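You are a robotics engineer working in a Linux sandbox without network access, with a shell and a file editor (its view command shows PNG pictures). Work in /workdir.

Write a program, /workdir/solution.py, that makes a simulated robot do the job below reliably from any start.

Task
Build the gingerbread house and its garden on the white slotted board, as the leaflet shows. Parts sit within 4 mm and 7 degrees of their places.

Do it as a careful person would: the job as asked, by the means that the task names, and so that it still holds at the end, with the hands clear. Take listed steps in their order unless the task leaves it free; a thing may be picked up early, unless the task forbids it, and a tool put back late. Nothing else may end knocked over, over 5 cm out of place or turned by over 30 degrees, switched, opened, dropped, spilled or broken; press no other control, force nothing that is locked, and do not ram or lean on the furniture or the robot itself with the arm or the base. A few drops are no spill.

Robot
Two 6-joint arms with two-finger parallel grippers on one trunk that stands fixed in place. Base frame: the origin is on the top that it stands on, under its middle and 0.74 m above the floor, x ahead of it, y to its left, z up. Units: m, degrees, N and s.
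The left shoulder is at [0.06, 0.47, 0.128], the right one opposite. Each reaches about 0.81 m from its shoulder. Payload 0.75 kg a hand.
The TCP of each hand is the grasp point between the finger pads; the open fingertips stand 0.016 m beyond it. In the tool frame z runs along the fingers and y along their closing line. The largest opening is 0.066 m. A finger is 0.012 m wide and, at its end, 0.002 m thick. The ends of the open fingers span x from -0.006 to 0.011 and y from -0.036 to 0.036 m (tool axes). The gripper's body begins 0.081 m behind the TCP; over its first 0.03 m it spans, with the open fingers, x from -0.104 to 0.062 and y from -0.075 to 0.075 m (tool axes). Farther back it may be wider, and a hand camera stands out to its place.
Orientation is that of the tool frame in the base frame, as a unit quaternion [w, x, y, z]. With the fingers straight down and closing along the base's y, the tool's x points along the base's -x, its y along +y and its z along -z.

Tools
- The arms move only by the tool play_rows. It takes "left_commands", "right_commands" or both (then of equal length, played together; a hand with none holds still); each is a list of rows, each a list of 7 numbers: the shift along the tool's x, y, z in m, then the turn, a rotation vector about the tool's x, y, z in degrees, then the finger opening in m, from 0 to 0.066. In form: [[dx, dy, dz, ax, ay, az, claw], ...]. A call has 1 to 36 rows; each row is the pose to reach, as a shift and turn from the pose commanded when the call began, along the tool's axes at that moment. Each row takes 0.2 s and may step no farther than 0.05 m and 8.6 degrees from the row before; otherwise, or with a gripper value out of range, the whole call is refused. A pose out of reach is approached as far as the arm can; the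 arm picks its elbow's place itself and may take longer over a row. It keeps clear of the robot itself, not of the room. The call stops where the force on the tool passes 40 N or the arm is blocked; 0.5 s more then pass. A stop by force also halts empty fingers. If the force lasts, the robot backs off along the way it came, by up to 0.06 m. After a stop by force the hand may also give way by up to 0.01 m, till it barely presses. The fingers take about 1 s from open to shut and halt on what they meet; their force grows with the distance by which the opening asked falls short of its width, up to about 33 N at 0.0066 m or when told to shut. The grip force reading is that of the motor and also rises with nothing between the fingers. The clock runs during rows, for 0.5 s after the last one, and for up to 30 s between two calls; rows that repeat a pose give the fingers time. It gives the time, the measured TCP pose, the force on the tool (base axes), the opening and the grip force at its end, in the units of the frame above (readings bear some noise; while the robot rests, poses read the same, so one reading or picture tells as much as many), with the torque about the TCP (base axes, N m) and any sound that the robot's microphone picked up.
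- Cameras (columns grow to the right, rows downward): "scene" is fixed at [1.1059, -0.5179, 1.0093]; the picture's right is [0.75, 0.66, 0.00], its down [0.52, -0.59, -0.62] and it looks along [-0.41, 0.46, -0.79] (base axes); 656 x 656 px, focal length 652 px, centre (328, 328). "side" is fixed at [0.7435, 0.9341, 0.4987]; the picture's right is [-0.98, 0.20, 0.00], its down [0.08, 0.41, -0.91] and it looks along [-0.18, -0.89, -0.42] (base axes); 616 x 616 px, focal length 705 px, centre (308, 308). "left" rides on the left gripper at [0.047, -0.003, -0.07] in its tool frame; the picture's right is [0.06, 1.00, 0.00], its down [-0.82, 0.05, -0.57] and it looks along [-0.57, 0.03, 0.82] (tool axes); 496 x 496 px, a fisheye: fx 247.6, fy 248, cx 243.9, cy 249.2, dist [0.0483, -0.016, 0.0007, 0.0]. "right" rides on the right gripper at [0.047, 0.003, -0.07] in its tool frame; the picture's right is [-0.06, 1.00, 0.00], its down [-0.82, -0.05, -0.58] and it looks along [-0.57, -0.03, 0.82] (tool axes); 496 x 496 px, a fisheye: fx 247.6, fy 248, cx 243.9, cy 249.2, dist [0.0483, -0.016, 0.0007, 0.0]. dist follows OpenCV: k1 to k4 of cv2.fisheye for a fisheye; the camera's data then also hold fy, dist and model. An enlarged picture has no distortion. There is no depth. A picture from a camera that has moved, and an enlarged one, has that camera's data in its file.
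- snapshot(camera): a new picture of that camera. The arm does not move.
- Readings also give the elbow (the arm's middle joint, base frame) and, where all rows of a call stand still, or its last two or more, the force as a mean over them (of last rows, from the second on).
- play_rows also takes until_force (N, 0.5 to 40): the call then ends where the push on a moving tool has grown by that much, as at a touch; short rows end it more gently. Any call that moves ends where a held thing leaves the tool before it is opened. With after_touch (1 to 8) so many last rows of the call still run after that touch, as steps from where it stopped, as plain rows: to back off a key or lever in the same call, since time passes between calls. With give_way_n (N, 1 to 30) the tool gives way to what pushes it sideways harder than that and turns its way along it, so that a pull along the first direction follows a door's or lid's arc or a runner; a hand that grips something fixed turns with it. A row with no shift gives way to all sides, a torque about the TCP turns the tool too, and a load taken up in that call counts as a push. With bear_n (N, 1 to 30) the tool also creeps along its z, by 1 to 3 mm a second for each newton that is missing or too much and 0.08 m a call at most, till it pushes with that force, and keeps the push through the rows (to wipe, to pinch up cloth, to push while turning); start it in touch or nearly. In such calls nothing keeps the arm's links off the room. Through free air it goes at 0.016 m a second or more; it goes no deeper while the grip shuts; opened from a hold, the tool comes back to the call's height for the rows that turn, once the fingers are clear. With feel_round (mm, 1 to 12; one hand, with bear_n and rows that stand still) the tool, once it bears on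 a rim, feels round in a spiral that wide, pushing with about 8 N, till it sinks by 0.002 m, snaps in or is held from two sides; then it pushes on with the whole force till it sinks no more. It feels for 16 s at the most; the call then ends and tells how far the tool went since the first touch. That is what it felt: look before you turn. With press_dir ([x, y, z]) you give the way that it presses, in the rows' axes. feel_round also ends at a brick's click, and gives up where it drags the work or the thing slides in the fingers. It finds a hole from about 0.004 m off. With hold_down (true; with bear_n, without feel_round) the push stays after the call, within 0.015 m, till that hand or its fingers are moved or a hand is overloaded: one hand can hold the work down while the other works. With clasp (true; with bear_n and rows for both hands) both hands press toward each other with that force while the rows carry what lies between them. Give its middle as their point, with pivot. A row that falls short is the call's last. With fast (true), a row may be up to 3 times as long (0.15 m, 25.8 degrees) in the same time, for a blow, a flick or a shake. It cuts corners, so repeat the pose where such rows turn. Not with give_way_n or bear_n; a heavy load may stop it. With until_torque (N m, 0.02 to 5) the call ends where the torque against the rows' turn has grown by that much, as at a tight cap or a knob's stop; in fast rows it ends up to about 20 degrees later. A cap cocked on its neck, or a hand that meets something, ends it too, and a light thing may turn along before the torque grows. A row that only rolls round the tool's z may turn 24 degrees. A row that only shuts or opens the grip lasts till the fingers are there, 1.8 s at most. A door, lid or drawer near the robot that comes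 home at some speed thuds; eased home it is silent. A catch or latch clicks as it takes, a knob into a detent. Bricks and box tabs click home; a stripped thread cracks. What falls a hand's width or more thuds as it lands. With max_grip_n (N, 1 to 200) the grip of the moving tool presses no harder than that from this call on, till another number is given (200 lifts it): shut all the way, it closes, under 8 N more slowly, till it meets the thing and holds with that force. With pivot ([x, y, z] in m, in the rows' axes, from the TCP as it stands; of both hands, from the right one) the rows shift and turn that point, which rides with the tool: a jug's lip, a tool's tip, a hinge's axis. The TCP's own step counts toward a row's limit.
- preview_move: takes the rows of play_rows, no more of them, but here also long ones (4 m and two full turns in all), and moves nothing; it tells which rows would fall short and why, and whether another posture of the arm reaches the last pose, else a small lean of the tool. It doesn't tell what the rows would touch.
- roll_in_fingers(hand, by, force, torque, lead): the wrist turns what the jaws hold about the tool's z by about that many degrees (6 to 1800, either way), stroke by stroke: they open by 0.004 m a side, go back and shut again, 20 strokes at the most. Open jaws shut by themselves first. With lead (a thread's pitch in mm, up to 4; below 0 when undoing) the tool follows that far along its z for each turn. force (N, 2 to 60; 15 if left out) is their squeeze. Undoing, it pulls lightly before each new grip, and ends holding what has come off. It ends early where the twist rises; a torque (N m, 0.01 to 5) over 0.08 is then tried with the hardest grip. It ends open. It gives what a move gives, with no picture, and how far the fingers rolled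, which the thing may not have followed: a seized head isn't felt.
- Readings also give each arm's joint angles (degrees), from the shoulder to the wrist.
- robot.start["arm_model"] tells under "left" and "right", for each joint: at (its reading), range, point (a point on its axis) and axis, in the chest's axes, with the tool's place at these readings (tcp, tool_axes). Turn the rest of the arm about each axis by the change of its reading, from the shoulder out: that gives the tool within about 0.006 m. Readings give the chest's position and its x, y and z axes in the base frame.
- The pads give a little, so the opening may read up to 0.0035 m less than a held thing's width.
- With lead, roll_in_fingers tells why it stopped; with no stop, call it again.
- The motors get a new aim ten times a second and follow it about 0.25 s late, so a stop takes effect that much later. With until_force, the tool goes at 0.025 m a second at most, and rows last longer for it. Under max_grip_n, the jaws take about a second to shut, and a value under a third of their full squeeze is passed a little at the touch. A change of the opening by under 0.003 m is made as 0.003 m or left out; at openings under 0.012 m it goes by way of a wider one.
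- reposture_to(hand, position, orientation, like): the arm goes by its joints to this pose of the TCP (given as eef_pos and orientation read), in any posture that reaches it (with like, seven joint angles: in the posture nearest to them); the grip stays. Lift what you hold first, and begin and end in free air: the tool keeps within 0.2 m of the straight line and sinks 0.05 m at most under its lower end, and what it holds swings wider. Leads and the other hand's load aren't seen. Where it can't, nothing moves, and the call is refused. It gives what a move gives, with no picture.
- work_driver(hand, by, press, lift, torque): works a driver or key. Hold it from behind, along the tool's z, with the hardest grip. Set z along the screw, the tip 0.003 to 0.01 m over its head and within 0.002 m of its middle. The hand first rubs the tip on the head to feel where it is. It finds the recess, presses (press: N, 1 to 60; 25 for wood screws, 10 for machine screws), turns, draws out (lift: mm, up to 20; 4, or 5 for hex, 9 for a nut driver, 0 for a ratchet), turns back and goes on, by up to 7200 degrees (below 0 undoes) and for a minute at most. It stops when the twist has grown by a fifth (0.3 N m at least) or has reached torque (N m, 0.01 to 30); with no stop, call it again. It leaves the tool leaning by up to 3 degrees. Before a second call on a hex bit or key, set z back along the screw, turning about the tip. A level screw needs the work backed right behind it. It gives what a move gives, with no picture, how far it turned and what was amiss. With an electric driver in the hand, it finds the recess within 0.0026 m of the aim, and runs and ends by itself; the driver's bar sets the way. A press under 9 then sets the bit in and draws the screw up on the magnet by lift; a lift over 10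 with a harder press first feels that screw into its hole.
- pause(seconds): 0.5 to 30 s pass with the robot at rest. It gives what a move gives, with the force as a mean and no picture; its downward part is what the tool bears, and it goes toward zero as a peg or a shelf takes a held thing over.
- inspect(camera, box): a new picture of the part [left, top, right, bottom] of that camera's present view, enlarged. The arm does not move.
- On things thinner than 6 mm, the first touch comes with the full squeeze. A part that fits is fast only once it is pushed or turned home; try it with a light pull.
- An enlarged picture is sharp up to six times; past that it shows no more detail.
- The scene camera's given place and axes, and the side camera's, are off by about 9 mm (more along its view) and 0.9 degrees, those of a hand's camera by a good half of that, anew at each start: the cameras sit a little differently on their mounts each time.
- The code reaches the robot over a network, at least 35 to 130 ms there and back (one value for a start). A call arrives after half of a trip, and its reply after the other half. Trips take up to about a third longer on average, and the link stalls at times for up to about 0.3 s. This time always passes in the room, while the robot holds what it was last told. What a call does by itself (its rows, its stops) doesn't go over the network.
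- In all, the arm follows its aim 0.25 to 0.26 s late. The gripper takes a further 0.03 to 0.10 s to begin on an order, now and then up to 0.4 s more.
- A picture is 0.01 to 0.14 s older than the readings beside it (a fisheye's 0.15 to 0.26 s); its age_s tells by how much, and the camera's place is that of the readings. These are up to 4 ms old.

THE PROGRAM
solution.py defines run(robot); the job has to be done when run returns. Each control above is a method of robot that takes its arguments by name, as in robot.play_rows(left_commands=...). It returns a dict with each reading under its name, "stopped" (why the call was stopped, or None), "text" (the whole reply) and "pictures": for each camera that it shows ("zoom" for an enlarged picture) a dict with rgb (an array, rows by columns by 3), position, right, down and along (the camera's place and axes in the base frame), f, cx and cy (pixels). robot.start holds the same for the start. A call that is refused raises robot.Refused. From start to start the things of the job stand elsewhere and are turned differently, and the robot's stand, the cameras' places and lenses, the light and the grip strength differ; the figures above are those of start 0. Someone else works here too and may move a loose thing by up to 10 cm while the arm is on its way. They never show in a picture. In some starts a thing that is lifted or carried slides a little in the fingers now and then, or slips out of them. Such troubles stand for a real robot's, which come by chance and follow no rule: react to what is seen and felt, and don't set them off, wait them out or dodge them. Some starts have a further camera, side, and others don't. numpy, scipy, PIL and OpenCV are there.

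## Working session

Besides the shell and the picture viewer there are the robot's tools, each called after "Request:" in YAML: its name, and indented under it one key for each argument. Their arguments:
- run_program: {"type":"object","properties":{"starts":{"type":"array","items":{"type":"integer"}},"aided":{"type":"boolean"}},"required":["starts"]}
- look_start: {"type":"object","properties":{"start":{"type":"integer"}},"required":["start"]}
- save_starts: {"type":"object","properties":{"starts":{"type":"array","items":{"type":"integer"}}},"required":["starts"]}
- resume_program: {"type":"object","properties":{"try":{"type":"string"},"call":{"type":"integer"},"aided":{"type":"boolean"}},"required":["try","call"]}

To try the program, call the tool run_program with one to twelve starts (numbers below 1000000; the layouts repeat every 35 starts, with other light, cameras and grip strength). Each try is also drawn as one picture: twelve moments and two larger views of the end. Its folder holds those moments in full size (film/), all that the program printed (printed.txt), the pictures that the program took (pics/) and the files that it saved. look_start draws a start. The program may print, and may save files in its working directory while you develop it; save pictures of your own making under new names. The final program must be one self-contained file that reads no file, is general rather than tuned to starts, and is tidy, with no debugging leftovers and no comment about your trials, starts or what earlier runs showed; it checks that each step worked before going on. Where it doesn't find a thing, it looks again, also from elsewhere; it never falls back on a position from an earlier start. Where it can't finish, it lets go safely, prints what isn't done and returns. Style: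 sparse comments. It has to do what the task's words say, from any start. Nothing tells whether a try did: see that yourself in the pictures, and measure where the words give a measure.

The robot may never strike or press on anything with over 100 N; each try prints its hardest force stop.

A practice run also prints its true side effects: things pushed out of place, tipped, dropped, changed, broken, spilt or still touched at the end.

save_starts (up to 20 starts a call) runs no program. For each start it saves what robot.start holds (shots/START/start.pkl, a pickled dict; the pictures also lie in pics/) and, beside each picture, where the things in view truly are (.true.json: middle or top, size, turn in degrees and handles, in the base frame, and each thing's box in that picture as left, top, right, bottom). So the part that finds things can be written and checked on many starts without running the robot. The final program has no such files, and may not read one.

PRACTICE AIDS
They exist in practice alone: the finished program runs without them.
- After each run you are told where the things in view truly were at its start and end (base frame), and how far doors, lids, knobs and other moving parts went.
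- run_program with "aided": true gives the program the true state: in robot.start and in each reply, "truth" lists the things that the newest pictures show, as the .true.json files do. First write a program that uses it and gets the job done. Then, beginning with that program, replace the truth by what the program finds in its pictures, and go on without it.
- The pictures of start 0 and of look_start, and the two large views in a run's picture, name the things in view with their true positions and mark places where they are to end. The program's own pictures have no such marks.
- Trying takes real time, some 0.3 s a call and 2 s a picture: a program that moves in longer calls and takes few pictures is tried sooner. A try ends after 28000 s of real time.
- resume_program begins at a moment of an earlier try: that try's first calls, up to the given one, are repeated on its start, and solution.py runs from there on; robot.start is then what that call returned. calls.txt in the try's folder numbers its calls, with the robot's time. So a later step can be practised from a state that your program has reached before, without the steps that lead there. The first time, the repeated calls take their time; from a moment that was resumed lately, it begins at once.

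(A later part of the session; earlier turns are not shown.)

Request:
run_program:
  starts: [107,108,109,110,114,121,122,123,124,125,127,130]
  aided: true

```text
start 107: the program ran to its end; ended at 75 s after 30 calls; force stops 0; side effects: none; picture: runs/018_start107/film.png
truly, at the start (base frame, m): slotted house board middle [0.48, -0.029, 0.01], turned 94.0 degrees; gingerbread wall middle [0.478, -0.421, 0.041], turned 92.0 degrees; gingerbread wall middle [0.411, -0.248, 0.041], turned 92.0 degrees; gingerbread gable middle [0.472, -0.278, 0.056], turned 92.0 degrees; gingerbread gable middle [0.417, -0.391, 0.056], turned 92.0 degrees; chocolate door biscuit middle [0.537, -0.443, 0.034], turned 92.0 degrees; gingerbread roof middle [0.637, -0.466, 0.026], turned -75.0 degrees; gingerbread roof middle [0.627, -0.221, 0.026], turned 3.0 degrees; gingerbread ridge middle [0.53, -0.266, 0.026], turned 92.0 degrees; gingerbread chimney middle [0.533, -0.36, 0.031], turned 51.0 degrees; notched tree biscuit middle [0.44, 0.225, 0.047], turned 90.0 degrees; pointed tree biscuit middle [0.44, 0.335, 0.047], turned 90.0 degrees; gingerbread man middle [0.548, 0.28, 0.038], turned 90.0 degrees; snowman biscuit middle [0.548, 0.36, 0.037], turned 90.0 degrees; gingerbread fence middle [0.602, 0.198, 0.027], turned 90.0 degrees; gingerbread fence middle [0.602, 0.28, 0.027], turned 90.0 degrees
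truly, at the end (base frame, m): slotted house board middle [0.48, -0.029, 0.01], turned 94.0 degrees; gingerbread wall middle [0.478, -0.421, 0.041], turned 92.0 degrees; gingerbread wall middle [0.411, -0.248, 0.041], turned 92.0 degrees; gingerbread gable middle [0.472, -0.278, 0.056], turned 92.0 degrees; gingerbread gable middle [0.417, -0.391, 0.056], turned 92.0 degrees; chocolate door biscuit middle [0.537, -0.443, 0.034], turned 92.0 degrees; gingerbread roof middle [0.637, -0.466, 0.026], turned -75.0 degrees; gingerbread roof middle [0.627, -0.221, 0.026], turned 3.0 degrees; gingerbread ridge middle [0.53, -0.266, 0.026], turned 92.0 degrees; gingerbread chimney middle [0.533, -0.36, 0.031], turned 51.0 degrees; notched tree biscuit middle [0.44, 0.225, 0.047], turned 90.0 degrees; pointed tree biscuit middle [0.44, 0.335, 0.047], turned 90.0 degrees; gingerbread man middle [0.548, 0.28, 0.038], turned 90.0 degrees; snowman biscuit middle [0.548, 0.36, 0.037], turned 90.0 degrees; gingerbread fence middle [0.602, 0.198, 0.027], turned 90.0 degrees; gingerbread fence middle [0.602, 0.28, 0.027], turned 90.0 degrees

start 108: the program ran to its end; ended at 72 s after 30 calls; force stops 0; side effects: none; picture: runs/018_start108/film.png
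truly, at the start (base frame, m): slotted house board middle [0.515, -0.019, 0.01], turned 92.0 degrees; gingerbread wall middle [0.47, -0.424, 0.041], turned 94.0 degrees; gingerbread wall middle [0.398, -0.252, 0.041], turned 94.0 degrees; gingerbread gable middle [0.46, -0.281, 0.056], turned 94.0 degrees; gingerbread gable middle [0.408, -0.395, 0.056], turned 94.0 degrees; chocolate door biscuit middle [0.529, -0.444, 0.034], turned 94.0 degrees; gingerbread roof middle [0.635, -0.414, 0.026], turned -94.0 degrees; gingerbread roof middle [0.627, -0.256, 0.026], turned -46.0 degrees; gingerbread ridge middle [0.517, -0.267, 0.026], turned 94.0 degrees; gingerbread chimney middle [0.502, -0.39, 0.031], turned 126.0 degrees; notched tree biscuit middle [0.422, 0.24, 0.047], turned 89.0 degrees; pointed tree biscuit middle [0.424, 0.35, 0.047], turned 89.0 degrees; gingerbread man middle [0.531, 0.293, 0.038], turned 89.0 degrees; snowman biscuit middle [0.532, 0.373, 0.037], turned 89.0 degrees; gingerbread fence middle [0.584, 0.211, 0.027], turned 89.0 degrees; gingerbread fence middle [0.585, 0.293, 0.027], turned 89.0 degrees
truly, at the end (base frame, m): slotted house board middle [0.515, -0.019, 0.01], turned 92.0 degrees; gingerbread wall middle [0.47, -0.424, 0.041], turned 94.0 degrees; gingerbread wall middle [0.398, -0.252, 0.041], turned 94.0 degrees; gingerbread gable middle [0.46, -0.281, 0.056], turned 94.0 degrees; gingerbread gable middle [0.408, -0.395, 0.056], turned 94.0 degrees; chocolate door biscuit middle [0.529, -0.444, 0.034], turned 94.0 degrees; gingerbread roof middle [0.635, -0.414, 0.026], turned -94.0 degrees; gingerbread roof middle [0.627, -0.256, 0.026], turned -46.0 degrees; gingerbread ridge middle [0.517, -0.267, 0.026], turned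 94.0 degrees; gingerbread chimney middle [0.502, -0.39, 0.031], turned 126.0 degrees; notched tree biscuit middle [0.422, 0.24, 0.047], turned 89.0 degrees; pointed tree biscuit middle [0.424, 0.35, 0.047], turned 89.0 degrees; gingerbread man middle [0.531, 0.293, 0.038], turned 89.0 degrees; snowman biscuit middle [0.532, 0.373, 0.037], turned 89.0 degrees; gingerbread fence middle [0.584, 0.211, 0.027], turned 89.0 degrees; gingerbread fence middle [0.585, 0.293, 0.027], turned 89.0 degrees

start 109: the program ran to its end; ended at 77 s after 30 calls; force stops 0; side effects: none; picture: runs/018_start109/film.png
truly, at the start (base frame, m): slotted house board middle [0.46, -0.023, 0.01], turned 87.0 degrees; gingerbread wall middle [0.467, -0.421, 0.041], turned 83.0 degrees; gingerbread wall middle [0.428, -0.239, 0.041], turned 83.0 degrees; gingerbread gable middle [0.484, -0.279, 0.056], turned 83.0 degrees; gingerbread gable middle [0.411, -0.381, 0.056], turned 83.0 degrees; chocolate door biscuit middle [0.521, -0.452, 0.034], turned 83.0 degrees; gingerbread roof middle [0.619, -0.423, 0.026], turned 158.0 degrees; gingerbread roof middle [0.666, -0.265, 0.025], turned -13.0 degrees; gingerbread ridge middle [0.543, -0.276, 0.026], turned 83.0 degrees; gingerbread chimney middle [0.612, -0.331, 0.031], turned -86.0 degrees; notched tree biscuit middle [0.44, 0.225, 0.047], turned 90.0 degrees; pointed tree biscuit middle [0.44, 0.335, 0.047], turned 90.0 degrees; gingerbread man middle [0.548, 0.28, 0.038], turned 90.0 degrees; snowman biscuit middle [0.548, 0.36, 0.037], turned 90.0 degrees; gingerbread fence middle [0.602, 0.198, 0.027], turned 90.0 degrees; gingerbread fence middle [0.602, 0.28, 0.027], turned 90.0 degrees
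truly, at the end (base frame, m): slotted house board middle [0.46, -0.023, 0.01], turned 87.0 degrees; gingerbread wall middle [0.467, -0.421, 0.041], turned 83.0 degrees; gingerbread wall middle [0.428, -0.239, 0.041], turned 83.0 degrees; gingerbread gable middle [0.484, -0.279, 0.056], turned 83.0 degrees; gingerbread gable middle [0.411, -0.381, 0.056], turned 83.0 degrees; chocolate door biscuit middle [0.521, -0.452, 0.034], turned 83.0 degrees; gingerbread roof middle [0.619, -0.423, 0.026], turned 158.0 degrees; gingerbread roof middle [0.666, -0.265, 0.025], turned -13.0 degrees; gingerbread ridge middle [0.543, -0.276, 0.026], turned 83.0 degrees; gingerbread chimney middle [0.612, -0.331, 0.031], turned -86.0 degrees; notched tree biscuit middle [0.44, 0.225, 0.047], turned 90.0 degrees; pointed tree biscuit middle [0.44, 0.335, 0.047], turned 90.0 degrees; gingerbread man middle [0.548, 0.28, 0.038], turned 90.0 degrees; snowman biscuit middle [0.548, 0.36, 0.037], turned 90.0 degrees; gingerbread fence middle [0.602, 0.198, 0.027], turned 90.0 degrees; gingerbread fence middle [0.602, 0.28, 0.027], turned 90.0 degrees

start 110: the program ran to its end; ended at 75 s after 30 calls; force stops 0; side effects: none; picture: runs/018_start110/film.png
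truly, at the start (base frame, m): slotted house board middle [0.53, 0.04, 0.01], turned 90.0 degrees; gingerbread wall middle [0.476, -0.359, 0.041], turned 95.0 degrees; gingerbread wall middle [0.401, -0.189, 0.041], turned 95.0 degrees; gingerbread gable middle [0.463, -0.217, 0.056], turned 95.0 degrees; gingerbread gable middle [0.413, -0.332, 0.056], turned 95.0 degrees; chocolate door biscuit middle [0.536, -0.378, 0.034], turned 95.0 degrees; gingerbread roof middle [0.647, -0.414, 0.023], turned 71.0 degrees; gingerbread roof middle [0.593, -0.187, 0.026], turned 95.0 degrees; gingerbread ridge middle [0.52, -0.202, 0.026], turned 95.0 degrees; gingerbread chimney middle [0.599, -0.284, 0.031], turned 32.0 degrees; notched tree biscuit middle [0.44, 0.275, 0.047], turned 90.0 degrees; pointed tree biscuit middle [0.44, 0.385, 0.047], turned 90.0 degrees; gingerbread man middle [0.548, 0.33, 0.038], turned 90.0 degrees; snowman biscuit middle [0.548, 0.41, 0.037], turned 90.0 degrees; gingerbread fence middle [0.602, 0.248, 0.027], turned 90.0 degrees; gingerbread fence middle [0.602, 0.33, 0.027], turned 90.0 degrees
truly, at the end (base frame, m): slotted house board middle [0.53, 0.04, 0.01], turned 90.0 degrees; gingerbread wall middle [0.476, -0.359, 0.041], turned 95.0 degrees; gingerbread wall middle [0.401, -0.189, 0.041], turned 95.0 degrees; gingerbread gable middle [0.463, -0.217, 0.056], turned 95.0 degrees; gingerbread gable middle [0.413, -0.332, 0.056], turned 95.0 degrees; chocolate door biscuit middle [0.536, -0.378, 0.034], turned 95.0 degrees; gingerbread roof middle [0.647, -0.414, 0.023], turned 71.0 degrees; gingerbread roof middle [0.593, -0.187, 0.026], turned 95.0 degrees; gingerbread ridge middle [0.52, -0.202, 0.026], turned 95.0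 degrees; gingerbread chimney middle [0.599, -0.284, 0.031], turned 32.0 degrees; notched tree biscuit middle [0.44, 0.275, 0.047], turned 90.0 degrees; pointed tree biscuit middle [0.44, 0.385, 0.047], turned 90.0 degrees; gingerbread man middle [0.548, 0.33, 0.038], turned 90.0 degrees; snowman biscuit middle [0.548, 0.41, 0.037], turned 90.0 degrees; gingerbread fence middle [0.602, 0.248, 0.027], turned 90.0 degrees; gingerbread fence middle [0.602, 0.33, 0.027], turned 90.0 degrees

start 114: the program ran to its end; ended at 86 s after 33 calls; force stops 0; side effects: none; picture: runs/018_start114/film.png
truly, at the start (base frame, m): slotted house board middle [0.53, 0.04, 0.01], turned 90.0 degrees; gingerbread wall middle [0.483, -0.354, 0.041], turned 91.0 degrees; gingerbread wall middle [0.421, -0.178, 0.041], turned 91.0 degrees; gingerbread gable middle [0.481, -0.211, 0.056], turned 91.0 degrees; gingerbread gable middle [0.422, -0.321, 0.056], turned 91.0 degrees; chocolate door biscuit middle [0.541, -0.377, 0.034], turned 91.0 degrees; gingerbread roof middle [0.642, -0.305, 0.026], turned -3.0 degrees; gingerbread roof middle [0.652, -0.172, 0.026], turned -34.0 degrees; gingerbread ridge middle [0.539, -0.2, 0.026], turned 91.0 degrees; gingerbread chimney middle [0.366, -0.397, 0.012], turned 94.0 degrees; notched tree biscuit middle [0.44, 0.275, 0.047], turned 90.0 degrees; pointed tree biscuit middle [0.44, 0.385, 0.047], turned 90.0 degrees; gingerbread man middle [0.548, 0.33, 0.038], turned 90.0 degrees; snowman biscuit middle [0.548, 0.41, 0.037], turned 90.0 degrees; gingerbread fence middle [0.602, 0.248, 0.027], turned 90.0 degrees; gingerbread fence middle [0.602, 0.33, 0.027], turned 90.0 degrees
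truly, at the end (base frame, m): slotted house board middle [0.53, 0.04, 0.01], turned 90.0 degrees; gingerbread wall middle [0.483, -0.354, 0.041], turned 91.0 degrees; gingerbread wall middle [0.421, -0.178, 0.041], turned 91.0 degrees; gingerbread gable middle [0.481, -0.211, 0.056], turned 91.0 degrees; gingerbread gable middle [0.422, -0.321, 0.056], turned 91.0 degrees; chocolate door biscuit middle [0.541, -0.377, 0.034], turned 91.0 degrees; gingerbread roof middle [0.642, -0.305, 0.026], turned -3.0 degrees; gingerbread roof middle [0.652, -0.172, 0.026], turned -34.0 degrees; gingerbread ridge middle [0.539, -0.2, 0.026], turned 91.0 degrees; gingerbread chimney middle [0.366, -0.397, 0.012], turned 94.0 degrees; notched tree biscuit middle [0.44, 0.275, 0.047], turned 90.0 degrees; pointed tree biscuit middle [0.44, 0.385, 0.047], turned 90.0 degrees; gingerbread man middle [0.548, 0.33, 0.038], turned 90.0 degrees; snowman biscuit middle [0.548, 0.41, 0.037], turned 90.0 degrees; gingerbread fence middle [0.602, 0.248, 0.027], turned 90.0 degrees; gingerbread fence middle [0.602, 0.33, 0.027], turned 90.0 degrees

start 121: the program ran to its end; ended at 81 s after 33 calls; force stops 0; side effects: none; picture: runs/018_start121/film.png
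truly, at the start (base frame, m): slotted house board middle [0.539, 0.049, 0.01], turned 87.0 degrees; gingerbread wall middle [0.499, -0.359, 0.041], turned 92.0 degrees; gingerbread wall middle [0.434, -0.185, 0.041], turned 92.0 degrees; gingerbread gable middle [0.495, -0.216, 0.056], turned 92.0 degrees; gingerbread gable middle [0.438, -0.328, 0.056], turned 92.0 degrees; chocolate door biscuit middle [0.558, -0.381, 0.034], turned 92.0 degrees; gingerbread roof middle [0.65, -0.365, 0.026], turned 71.0 degrees; gingerbread roof middle [0.653, -0.157, 0.026], turned 3.0 degrees; gingerbread ridge middle [0.552, -0.204, 0.026], turned 92.0 degrees; gingerbread chimney middle [0.464, -0.222, 0.031], turned 91.0 degrees; notched tree biscuit middle [0.44, 0.275, 0.047], turned 90.0 degrees; pointed tree biscuit middle [0.44, 0.385, 0.047], turned 90.0 degrees; gingerbread man middle [0.548, 0.33, 0.038], turned 90.0 degrees; snowman biscuit middle [0.548, 0.41, 0.037], turned 90.0 degrees; gingerbread fence middle [0.602, 0.248, 0.027], turned 90.0 degrees; gingerbread fence middle [0.602, 0.33, 0.027], turned 90.0 degrees
truly, at the end (base frame, m): slotted house board middle [0.539, 0.049, 0.01], turned 87.0 degrees; gingerbread wall middle [0.499, -0.359, 0.041], turned 92.0 degrees; gingerbread wall middle [0.434, -0.185, 0.041], turned 92.0 degrees; gingerbread gable middle [0.495, -0.216, 0.056], turned 92.0 degrees; gingerbread gable middle [0.438, -0.328, 0.056], turned 92.0 degrees; chocolate door biscuit middle [0.558, -0.381, 0.034], turned 92.0 degrees; gingerbread roof middle [0.65, -0.365, 0.026], turned 71.0 degrees; gingerbread roof middle [0.653, -0.157, 0.026], turned 3.0 degrees; gingerbread ridge middle [0.552, -0.204, 0.026], turned 92.0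 degrees; gingerbread chimney middle [0.464, -0.222, 0.031], turned 91.0 degrees; notched tree biscuit middle [0.44, 0.275, 0.047], turned 90.0 degrees; pointed tree biscuit middle [0.44, 0.385, 0.047], turned 90.0 degrees; gingerbread man middle [0.548, 0.33, 0.038], turned 90.0 degrees; snowman biscuit middle [0.548, 0.41, 0.037], turned 90.0 degrees; gingerbread fence middle [0.602, 0.248, 0.027], turned 90.0 degrees; gingerbread fence middle [0.602, 0.33, 0.027], turned 90.0 degrees

start 122: the program ran to its end; ended at 77 s after 30 calls; force stops 0; side effects: none; picture: runs/018_start122/film.png
truly, at the start (base frame, m): slotted house board middle [0.53, 0.04, 0.01], turned 90.0 degrees; gingerbread wall middle [0.48, -0.353, 0.041], turned 90.0 degrees; gingerbread wall middle [0.42, -0.177, 0.041], turned 90.0 degrees; gingerbread gable middle [0.48, -0.21, 0.056], turned 90.0 degrees; gingerbread gable middle [0.42, -0.32, 0.056], turned 90.0 degrees; chocolate door biscuit middle [0.538, -0.377, 0.034], turned 90.0 degrees; gingerbread roof middle [0.631, -0.419, 0.023], turned -86.0 degrees; gingerbread roof middle [0.601, -0.187, 0.026], turned -80.0 degrees; gingerbread ridge middle [0.538, -0.2, 0.026], turned 90.0 degrees; gingerbread chimney middle [0.521, -0.419, 0.017], turned 0.0 degrees; notched tree biscuit middle [0.44, 0.275, 0.047], turned 90.0 degrees; pointed tree biscuit middle [0.44, 0.385, 0.047], turned 90.0 degrees; gingerbread man middle [0.548, 0.33, 0.038], turned 90.0 degrees; snowman biscuit middle [0.548, 0.41, 0.037], turned 90.0 degrees; gingerbread fence middle [0.602, 0.248, 0.027], turned 90.0 degrees; gingerbread fence middle [0.602, 0.33, 0.027], turned 90.0 degrees
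truly, at the end (base frame, m): slotted house board middle [0.53, 0.04, 0.01], turned 90.0 degrees; gingerbread wall middle [0.48, -0.353, 0.041], turned 90.0 degrees; gingerbread wall middle [0.42, -0.177, 0.041], turned 90.0 degrees; gingerbread gable middle [0.48, -0.21, 0.056], turned 90.0 degrees; gingerbread gable middle [0.42, -0.32, 0.056], turned 90.0 degrees; chocolate door biscuit middle [0.538, -0.377, 0.034], turned 90.0 degrees; gingerbread roof middle [0.631, -0.419, 0.023], turned -86.0 degrees; gingerbread roof middle [0.601, -0.187, 0.026], turned -80.0 degrees; gingerbread ridge middle [0.538, -0.2, 0.026], turned 90.0 degrees; gingerbread chimney middle [0.521, -0.419, 0.017], turned 0.0 degrees; notched tree biscuit middle [0.44, 0.275, 0.047], turned 90.0 degrees; pointed tree biscuit middle [0.44, 0.385, 0.047], turned 90.0 degrees; gingerbread man middle [0.548, 0.33, 0.038], turned 90.0 degrees; snowman biscuit middle [0.548, 0.41, 0.037], turned 90.0 degrees; gingerbread fence middle [0.602, 0.248, 0.027], turned 90.0 degrees; gingerbread fence middle [0.602, 0.33, 0.027], turned 90.0 degrees

start 123: the program ran to its end; ended at 72 s after 30 calls; force stops 0; side effects: none; picture: runs/018_start123/film.png
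truly, at the start (base frame, m): slotted house board middle [0.488, -0.001, 0.01], turned 94.0 degrees; gingerbread wall middle [0.43, -0.403, 0.041], turned 90.0 degrees; gingerbread wall middle [0.37, -0.227, 0.041], turned 90.0 degrees; gingerbread gable middle [0.43, -0.26, 0.056], turned 90.0 degrees; gingerbread gable middle [0.37, -0.37, 0.056], turned 90.0 degrees; chocolate door biscuit middle [0.488, -0.427, 0.034], turned 90.0 degrees; gingerbread roof middle [0.573, -0.414, 0.026], turned -49.0 degrees; gingerbread roof middle [0.616, -0.221, 0.023], turned -85.0 degrees; gingerbread ridge middle [0.488, -0.25, 0.026], turned 90.0 degrees; gingerbread chimney middle [0.302, -0.422, 0.012], turned 175.0 degrees; notched tree biscuit middle [0.39, 0.225, 0.047], turned 90.0 degrees; pointed tree biscuit middle [0.39, 0.335, 0.047], turned 90.0 degrees; gingerbread man middle [0.498, 0.28, 0.038], turned 90.0 degrees; snowman biscuit middle [0.498, 0.36, 0.037], turned 90.0 degrees; gingerbread fence middle [0.552, 0.198, 0.027], turned 90.0 degrees; gingerbread fence middle [0.552, 0.28, 0.027], turned 90.0 degrees
truly, at the end (base frame, m): slotted house board middle [0.488, -0.001, 0.01], turned 94.0 degrees; gingerbread wall middle [0.43, -0.403, 0.041], turned 90.0 degrees; gingerbread wall middle [0.37, -0.227, 0.041], turned 90.0 degrees; gingerbread gable middle [0.43, -0.26, 0.056], turned 90.0 degrees; gingerbread gable middle [0.37, -0.37, 0.056], turned 90.0 degrees; chocolate door biscuit middle [0.488, -0.427, 0.034], turned 90.0 degrees; gingerbread roof middle [0.573, -0.414, 0.026], turned -49.0 degrees; gingerbread roof middle [0.616, -0.221, 0.023], turned -85.0 degrees; gingerbread ridge middle [0.488, -0.25, 0.026], turned 90.0 degrees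; gingerbread chimney middle [0.302, -0.422, 0.012], turned 175.0 degrees; notched tree biscuit middle [0.39, 0.225, 0.047], turned 90.0 degrees; pointed tree biscuit middle [0.39, 0.335, 0.047], turned 90.0 degrees; gingerbread man middle [0.498, 0.28, 0.038], turned 90.0 degrees; snowman biscuit middle [0.498, 0.36, 0.037], turned 90.0 degrees; gingerbread fence middle [0.552, 0.198, 0.027], turned 90.0 degrees; gingerbread fence middle [0.552, 0.28, 0.027], turned 90.0 degrees

start 124: the program ran to its end; ended at 75 s after 30 calls; force stops 0; side effects: none; picture: runs/018_start124/film.png
truly, at the start (base frame, m): slotted house board middle [0.456, -0.022, 0.01], turned -166.0 degrees; gingerbread wall middle [0.461, -0.413, 0.041], turned 88.0 degrees; gingerbread wall middle [0.407, -0.236, 0.041], turned 88.0 degrees; gingerbread gable middle [0.466, -0.27, 0.056], turned 88.0 degrees; gingerbread gable middle [0.402, -0.379, 0.056], turned 88.0 degrees; chocolate door biscuit middle [0.519, -0.439, 0.034], turned 88.0 degrees; gingerbread roof middle [0.586, -0.467, 0.026], turned -111.0 degrees; gingerbread roof middle [0.598, -0.255, 0.026], turned 88.0 degrees; gingerbread ridge middle [0.524, -0.262, 0.026], turned 88.0 degrees; gingerbread chimney middle [0.521, -0.374, 0.031], turned 88.0 degrees; notched tree biscuit middle [0.384, 0.225, 0.047], turned 91.0 degrees; pointed tree biscuit middle [0.385, 0.335, 0.047], turned 89.0 degrees; gingerbread man middle [0.493, 0.278, 0.038], turned 89.0 degrees; snowman biscuit middle [0.494, 0.358, 0.037], turned 89.0 degrees; gingerbread fence middle [0.546, 0.196, 0.027], turned 89.0 degrees; gingerbread fence middle [0.547, 0.278, 0.027], turned 89.0 degrees
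truly, at the end (base frame, m): slotted house board middle [0.456, -0.022, 0.01], turned -166.0 degrees; gingerbread wall middle [0.461, -0.413, 0.041], turned 88.0 degrees; gingerbread wall middle [0.407, -0.236, 0.041], turned 88.0 degrees; gingerbread gable middle [0.466, -0.27, 0.056], turned 88.0 degrees; gingerbread gable middle [0.402, -0.379, 0.056], turned 88.0 degrees; chocolate door biscuit middle [0.519, -0.439, 0.034], turned 88.0 degrees; gingerbread roof middle [0.586, -0.467, 0.026], turned -111.0 degrees; gingerbread roof middle [0.598, -0.255, 0.026], turned 88.0 degrees; gingerbread ridge middle [0.524, -0.262, 0.026], turned 88.0 degrees; gingerbread chimney middle [0.521, -0.374, 0.031], turned 88.0 degrees; notched tree biscuit middle [0.384, 0.225, 0.047], turned 91.0 degrees; pointed tree biscuit middle [0.385, 0.335, 0.047], turned 89.0 degrees; gingerbread man middle [0.493, 0.278, 0.038], turned 89.0 degrees; snowman biscuit middle [0.494, 0.358, 0.037], turned 89.0 degrees; gingerbread fence middle [0.546, 0.196, 0.027], turned 89.0 degrees; gingerbread fence middle [0.547, 0.278, 0.027], turned 89.0 degrees

start 125: the program ran to its end; ended at 78 s after 30 calls; force stops 0; side effects: none; picture: runs/018_start125/film.png
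truly, at the start (base frame, m): slotted house board middle [0.499, 0.026, 0.01], turned -167.0 degrees; gingerbread wall middle [0.452, -0.349, 0.041], turned 87.0 degrees; gingerbread wall middle [0.401, -0.17, 0.041], turned 87.0 degrees; gingerbread gable middle [0.459, -0.206, 0.056], turned 87.0 degrees; gingerbread gable middle [0.393, -0.313, 0.056], turned 87.0 degrees; chocolate door biscuit middle [0.508, -0.376, 0.034], turned 87.0 degrees; gingerbread roof middle [0.62, -0.351, 0.026], turned 21.0 degrees; gingerbread roof middle [0.592, -0.194, 0.026], turned 87.0 degrees; gingerbread ridge middle [0.517, -0.199, 0.026], turned 87.0 degrees; gingerbread chimney middle [0.512, -0.311, 0.031], turned 87.0 degrees; notched tree biscuit middle [0.42, 0.274, 0.047], turned 82.0 degrees; pointed tree biscuit middle [0.435, 0.383, 0.047], turned 82.0 degrees; gingerbread man middle [0.535, 0.315, 0.038], turned 82.0 degrees; snowman biscuit middle [0.546, 0.394, 0.037], turned 82.0 degrees; gingerbread fence middle [0.577, 0.226, 0.027], turned 82.0 degrees; gingerbread fence middle [0.588, 0.307, 0.027], turned 82.0 degrees
truly, at the end (base frame, m): slotted house board middle [0.499, 0.026, 0.01], turned -167.0 degrees; gingerbread wall middle [0.452, -0.349, 0.041], turned 87.0 degrees; gingerbread wall middle [0.401, -0.17, 0.041], turned 87.0 degrees; gingerbread gable middle [0.459, -0.206, 0.056], turned 87.0 degrees; gingerbread gable middle [0.393, -0.313, 0.056], turned 87.0 degrees; chocolate door biscuit middle [0.508, -0.376, 0.034], turned 87.0 degrees; gingerbread roof middle [0.62, -0.351, 0.026], turned 21.0 degrees; gingerbread roof middle [0.592, -0.194, 0.026], turned 87.0 degrees; gingerbread ridge middle [0.517, -0.199, 0.026], turned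 87.0 degrees; gingerbread chimney middle [0.512, -0.311, 0.031], turned 87.0 degrees; notched tree biscuit middle [0.42, 0.274, 0.047], turned 82.0 degrees; pointed tree biscuit middle [0.435, 0.383, 0.047], turned 82.0 degrees; gingerbread man middle [0.535, 0.315, 0.038], turned 82.0 degrees; snowman biscuit middle [0.546, 0.394, 0.037], turned 82.0 degrees; gingerbread fence middle [0.577, 0.226, 0.027], turned 82.0 degrees; gingerbread fence middle [0.588, 0.307, 0.027], turned 82.0 degrees

start 127: the program ran to its end; ended at 76 s after 30 calls; force stops 0; side effects: none; picture: runs/018_start127/film.png
truly, at the start (base frame, m): slotted house board middle [0.493, 0.029, 0.01], turned 9.0 degrees; gingerbread wall middle [0.473, -0.36, 0.041], turned 91.0 degrees; gingerbread wall middle [0.409, -0.185, 0.041], turned 91.0 degrees; gingerbread gable middle [0.47, -0.217, 0.056], turned 91.0 degrees; gingerbread gable middle [0.413, -0.328, 0.056], turned 91.0 degrees; chocolate door biscuit middle [0.532, -0.382, 0.034], turned 91.0 degrees; gingerbread roof middle [0.655, -0.405, 0.025], turned 176.0 degrees; gingerbread roof middle [0.62, -0.202, 0.026], turned -143.0 degrees; gingerbread ridge middle [0.528, -0.205, 0.026], turned 91.0 degrees; gingerbread chimney middle [0.518, -0.316, 0.031], turned 146.0 degrees; notched tree biscuit middle [0.438, 0.276, 0.047], turned 94.0 degrees; pointed tree biscuit middle [0.431, 0.386, 0.047], turned 94.0 degrees; gingerbread man middle [0.542, 0.339, 0.038], turned 94.0 degrees; snowman biscuit middle [0.537, 0.418, 0.037], turned 94.0 degrees; gingerbread fence middle [0.602, 0.26, 0.027], turned 94.0 degrees; gingerbread fence middle [0.596, 0.342, 0.027], turned 94.0 degrees
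truly, at the end (base frame, m): slotted house board middle [0.493, 0.029, 0.01], turned 9.0 degrees; gingerbread wall middle [0.473, -0.36, 0.041], turned 91.0 degrees; gingerbread wall middle [0.409, -0.185, 0.041], turned 91.0 degrees; gingerbread gable middle [0.47, -0.217, 0.056], turned 91.0 degrees; gingerbread gable middle [0.413, -0.328, 0.056], turned 91.0 degrees; chocolate door biscuit middle [0.532, -0.382, 0.034], turned 91.0 degrees; gingerbread roof middle [0.655, -0.405, 0.025], turned 176.0 degrees; gingerbread roof middle [0.62, -0.202, 0.026], turned -143.0 degrees; gingerbread ridge middle [0.528, -0.205, 0.026], turned 91.0 degrees; gingerbread chimney middle [0.518, -0.316, 0.031], turned 146.0 degrees; notched tree biscuit middle [0.438, 0.276, 0.047], turned 94.0 degrees; pointed tree biscuit middle [0.431, 0.386, 0.047], turned 94.0 degrees; gingerbread man middle [0.542, 0.339, 0.038], turned 94.0 degrees; snowman biscuit middle [0.537, 0.418, 0.037], turned 94.0 degrees; gingerbread fence middle [0.602, 0.26, 0.027], turned 94.0 degrees; gingerbread fence middle [0.596, 0.342, 0.027], turned 94.0 degrees

start 130: the program ran to its end; ended at 76 s after 30 calls; force stops 0; side effects: none; picture: runs/018_start130/film.png
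truly, at the start (base frame, m): slotted house board middle [0.505, 0.033, 0.01], turned 87.0 degrees; gingerbread wall middle [0.473, -0.363, 0.041], turned 94.0 degrees; gingerbread wall middle [0.401, -0.192, 0.041], turned 94.0 degrees; gingerbread gable middle [0.463, -0.221, 0.056], turned 94.0 degrees; gingerbread gable middle [0.411, -0.334, 0.056], turned 94.0 degrees; chocolate door biscuit middle [0.532, -0.383, 0.034], turned 94.0 degrees; gingerbread roof middle [0.625, -0.411, 0.025], turned 172.0 degrees; gingerbread roof middle [0.649, -0.272, 0.025], turned 112.0 degrees; gingerbread ridge middle [0.521, -0.207, 0.026], turned 94.0 degrees; gingerbread chimney middle [0.676, -0.155, 0.012], turned 8.0 degrees; notched tree biscuit middle [0.433, 0.307, 0.047], turned 90.0 degrees; pointed tree biscuit middle [0.432, 0.417, 0.047], turned 90.0 degrees; gingerbread man middle [0.54, 0.363, 0.038], turned 90.0 degrees; snowman biscuit middle [0.54, 0.443, 0.037], turned 90.0 degrees; gingerbread fence middle [0.595, 0.281, 0.027], turned 90.0 degrees; gingerbread fence middle [0.594, 0.363, 0.027], turned 90.0 degrees
truly, at the end (base frame, m): slotted house board middle [0.505, 0.033, 0.01], turned 87.0 degrees; gingerbread wall middle [0.473, -0.363, 0.041], turned 94.0 degrees; gingerbread wall middle [0.401, -0.192, 0.041], turned 94.0 degrees; gingerbread gable middle [0.463, -0.221, 0.056], turned 94.0 degrees; gingerbread gable middle [0.411, -0.334, 0.056], turned 94.0 degrees; chocolate door biscuit middle [0.532, -0.383, 0.034], turned 94.0 degrees; gingerbread roof middle [0.625, -0.411, 0.025], turned 172.0 degrees; gingerbread roof middle [0.649, -0.272, 0.025], turned 112.0 degrees; gingerbread ridge middle [0.521, -0.207, 0.026],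 turned 94.0 degrees; gingerbread chimney middle [0.676, -0.155, 0.012], turned 8.0 degrees; notched tree biscuit middle [0.433, 0.307, 0.047], turned 90.0 degrees; pointed tree biscuit middle [0.432, 0.417, 0.047], turned 90.0 degrees; gingerbread man middle [0.54, 0.363, 0.038], turned 90.0 degrees; snowman biscuit middle [0.54, 0.443, 0.037], turned 90.0 degrees; gingerbread fence middle [0.595, 0.281, 0.027], turned 90.0 degrees; gingerbread fence middle [0.594, 0.363, 0.027], turned 90.0 degrees
```

```bash
cd /workdir && ls && wc -l src/* && ls runs | tail -30
```

```text
all.py
armdata.pkl
build.py
colours.npy
cpinfo.py
crop.py
dev.py
e1.py
e2.py
e3.py
e4.py
ed.py
feas.py
fric.pkl
geo1
geo2
geo3
handeye.pkl
lagfit.py
lg.sh
lib0.py
log.txt
mock.py
mont.py
pics
rect.py
rect2.py
rect3.py
runs
shots
show.py
sim.py
solution.py
src
src_bak1
src_bak2
start0
t1.py
t10.py
t11.py
t12.py
t13.py
t14.py
t15.py
t16.py
t17.py
t18.py
t19.py
t2.py
t20.py
t21.py
t22.py
t23.py
t24.py
t25.py
t26.py
t27.py
t3.py
t4.py
t5.py
t6.py
t7.py
t8.py
t9.py
top.py
truth.py
v
world0.pkl
world10.pkl
world3.pkl
world7.pkl
x1.py
x2.py
x3.py
x4.py
   336 src/a_geom.py
   352 src/b_vision.py
   143 src/c_find.py
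   265 src/d_arm.py
   160 src/e_plan.py
   298 src/f_world.py
   295 src/g_hands.py
   189 src/h_push.py
   153 src/i_job.py
    93 src/z_debug.txt
  2284 total
011_start10
011_start3
011_start7
012_start15
012_start21
013_start26
014_start1
014_start4
015_start2
015_start5
016_start11
016_start12
016_start2
016_start5
017_start13
017_start14
017_start6
017_start8
018_start107
018_start108
018_start109
018_start110
018_start114
018_start121
018_start122
018_start123
018_start124
018_start125
018_start127
018_start130
```

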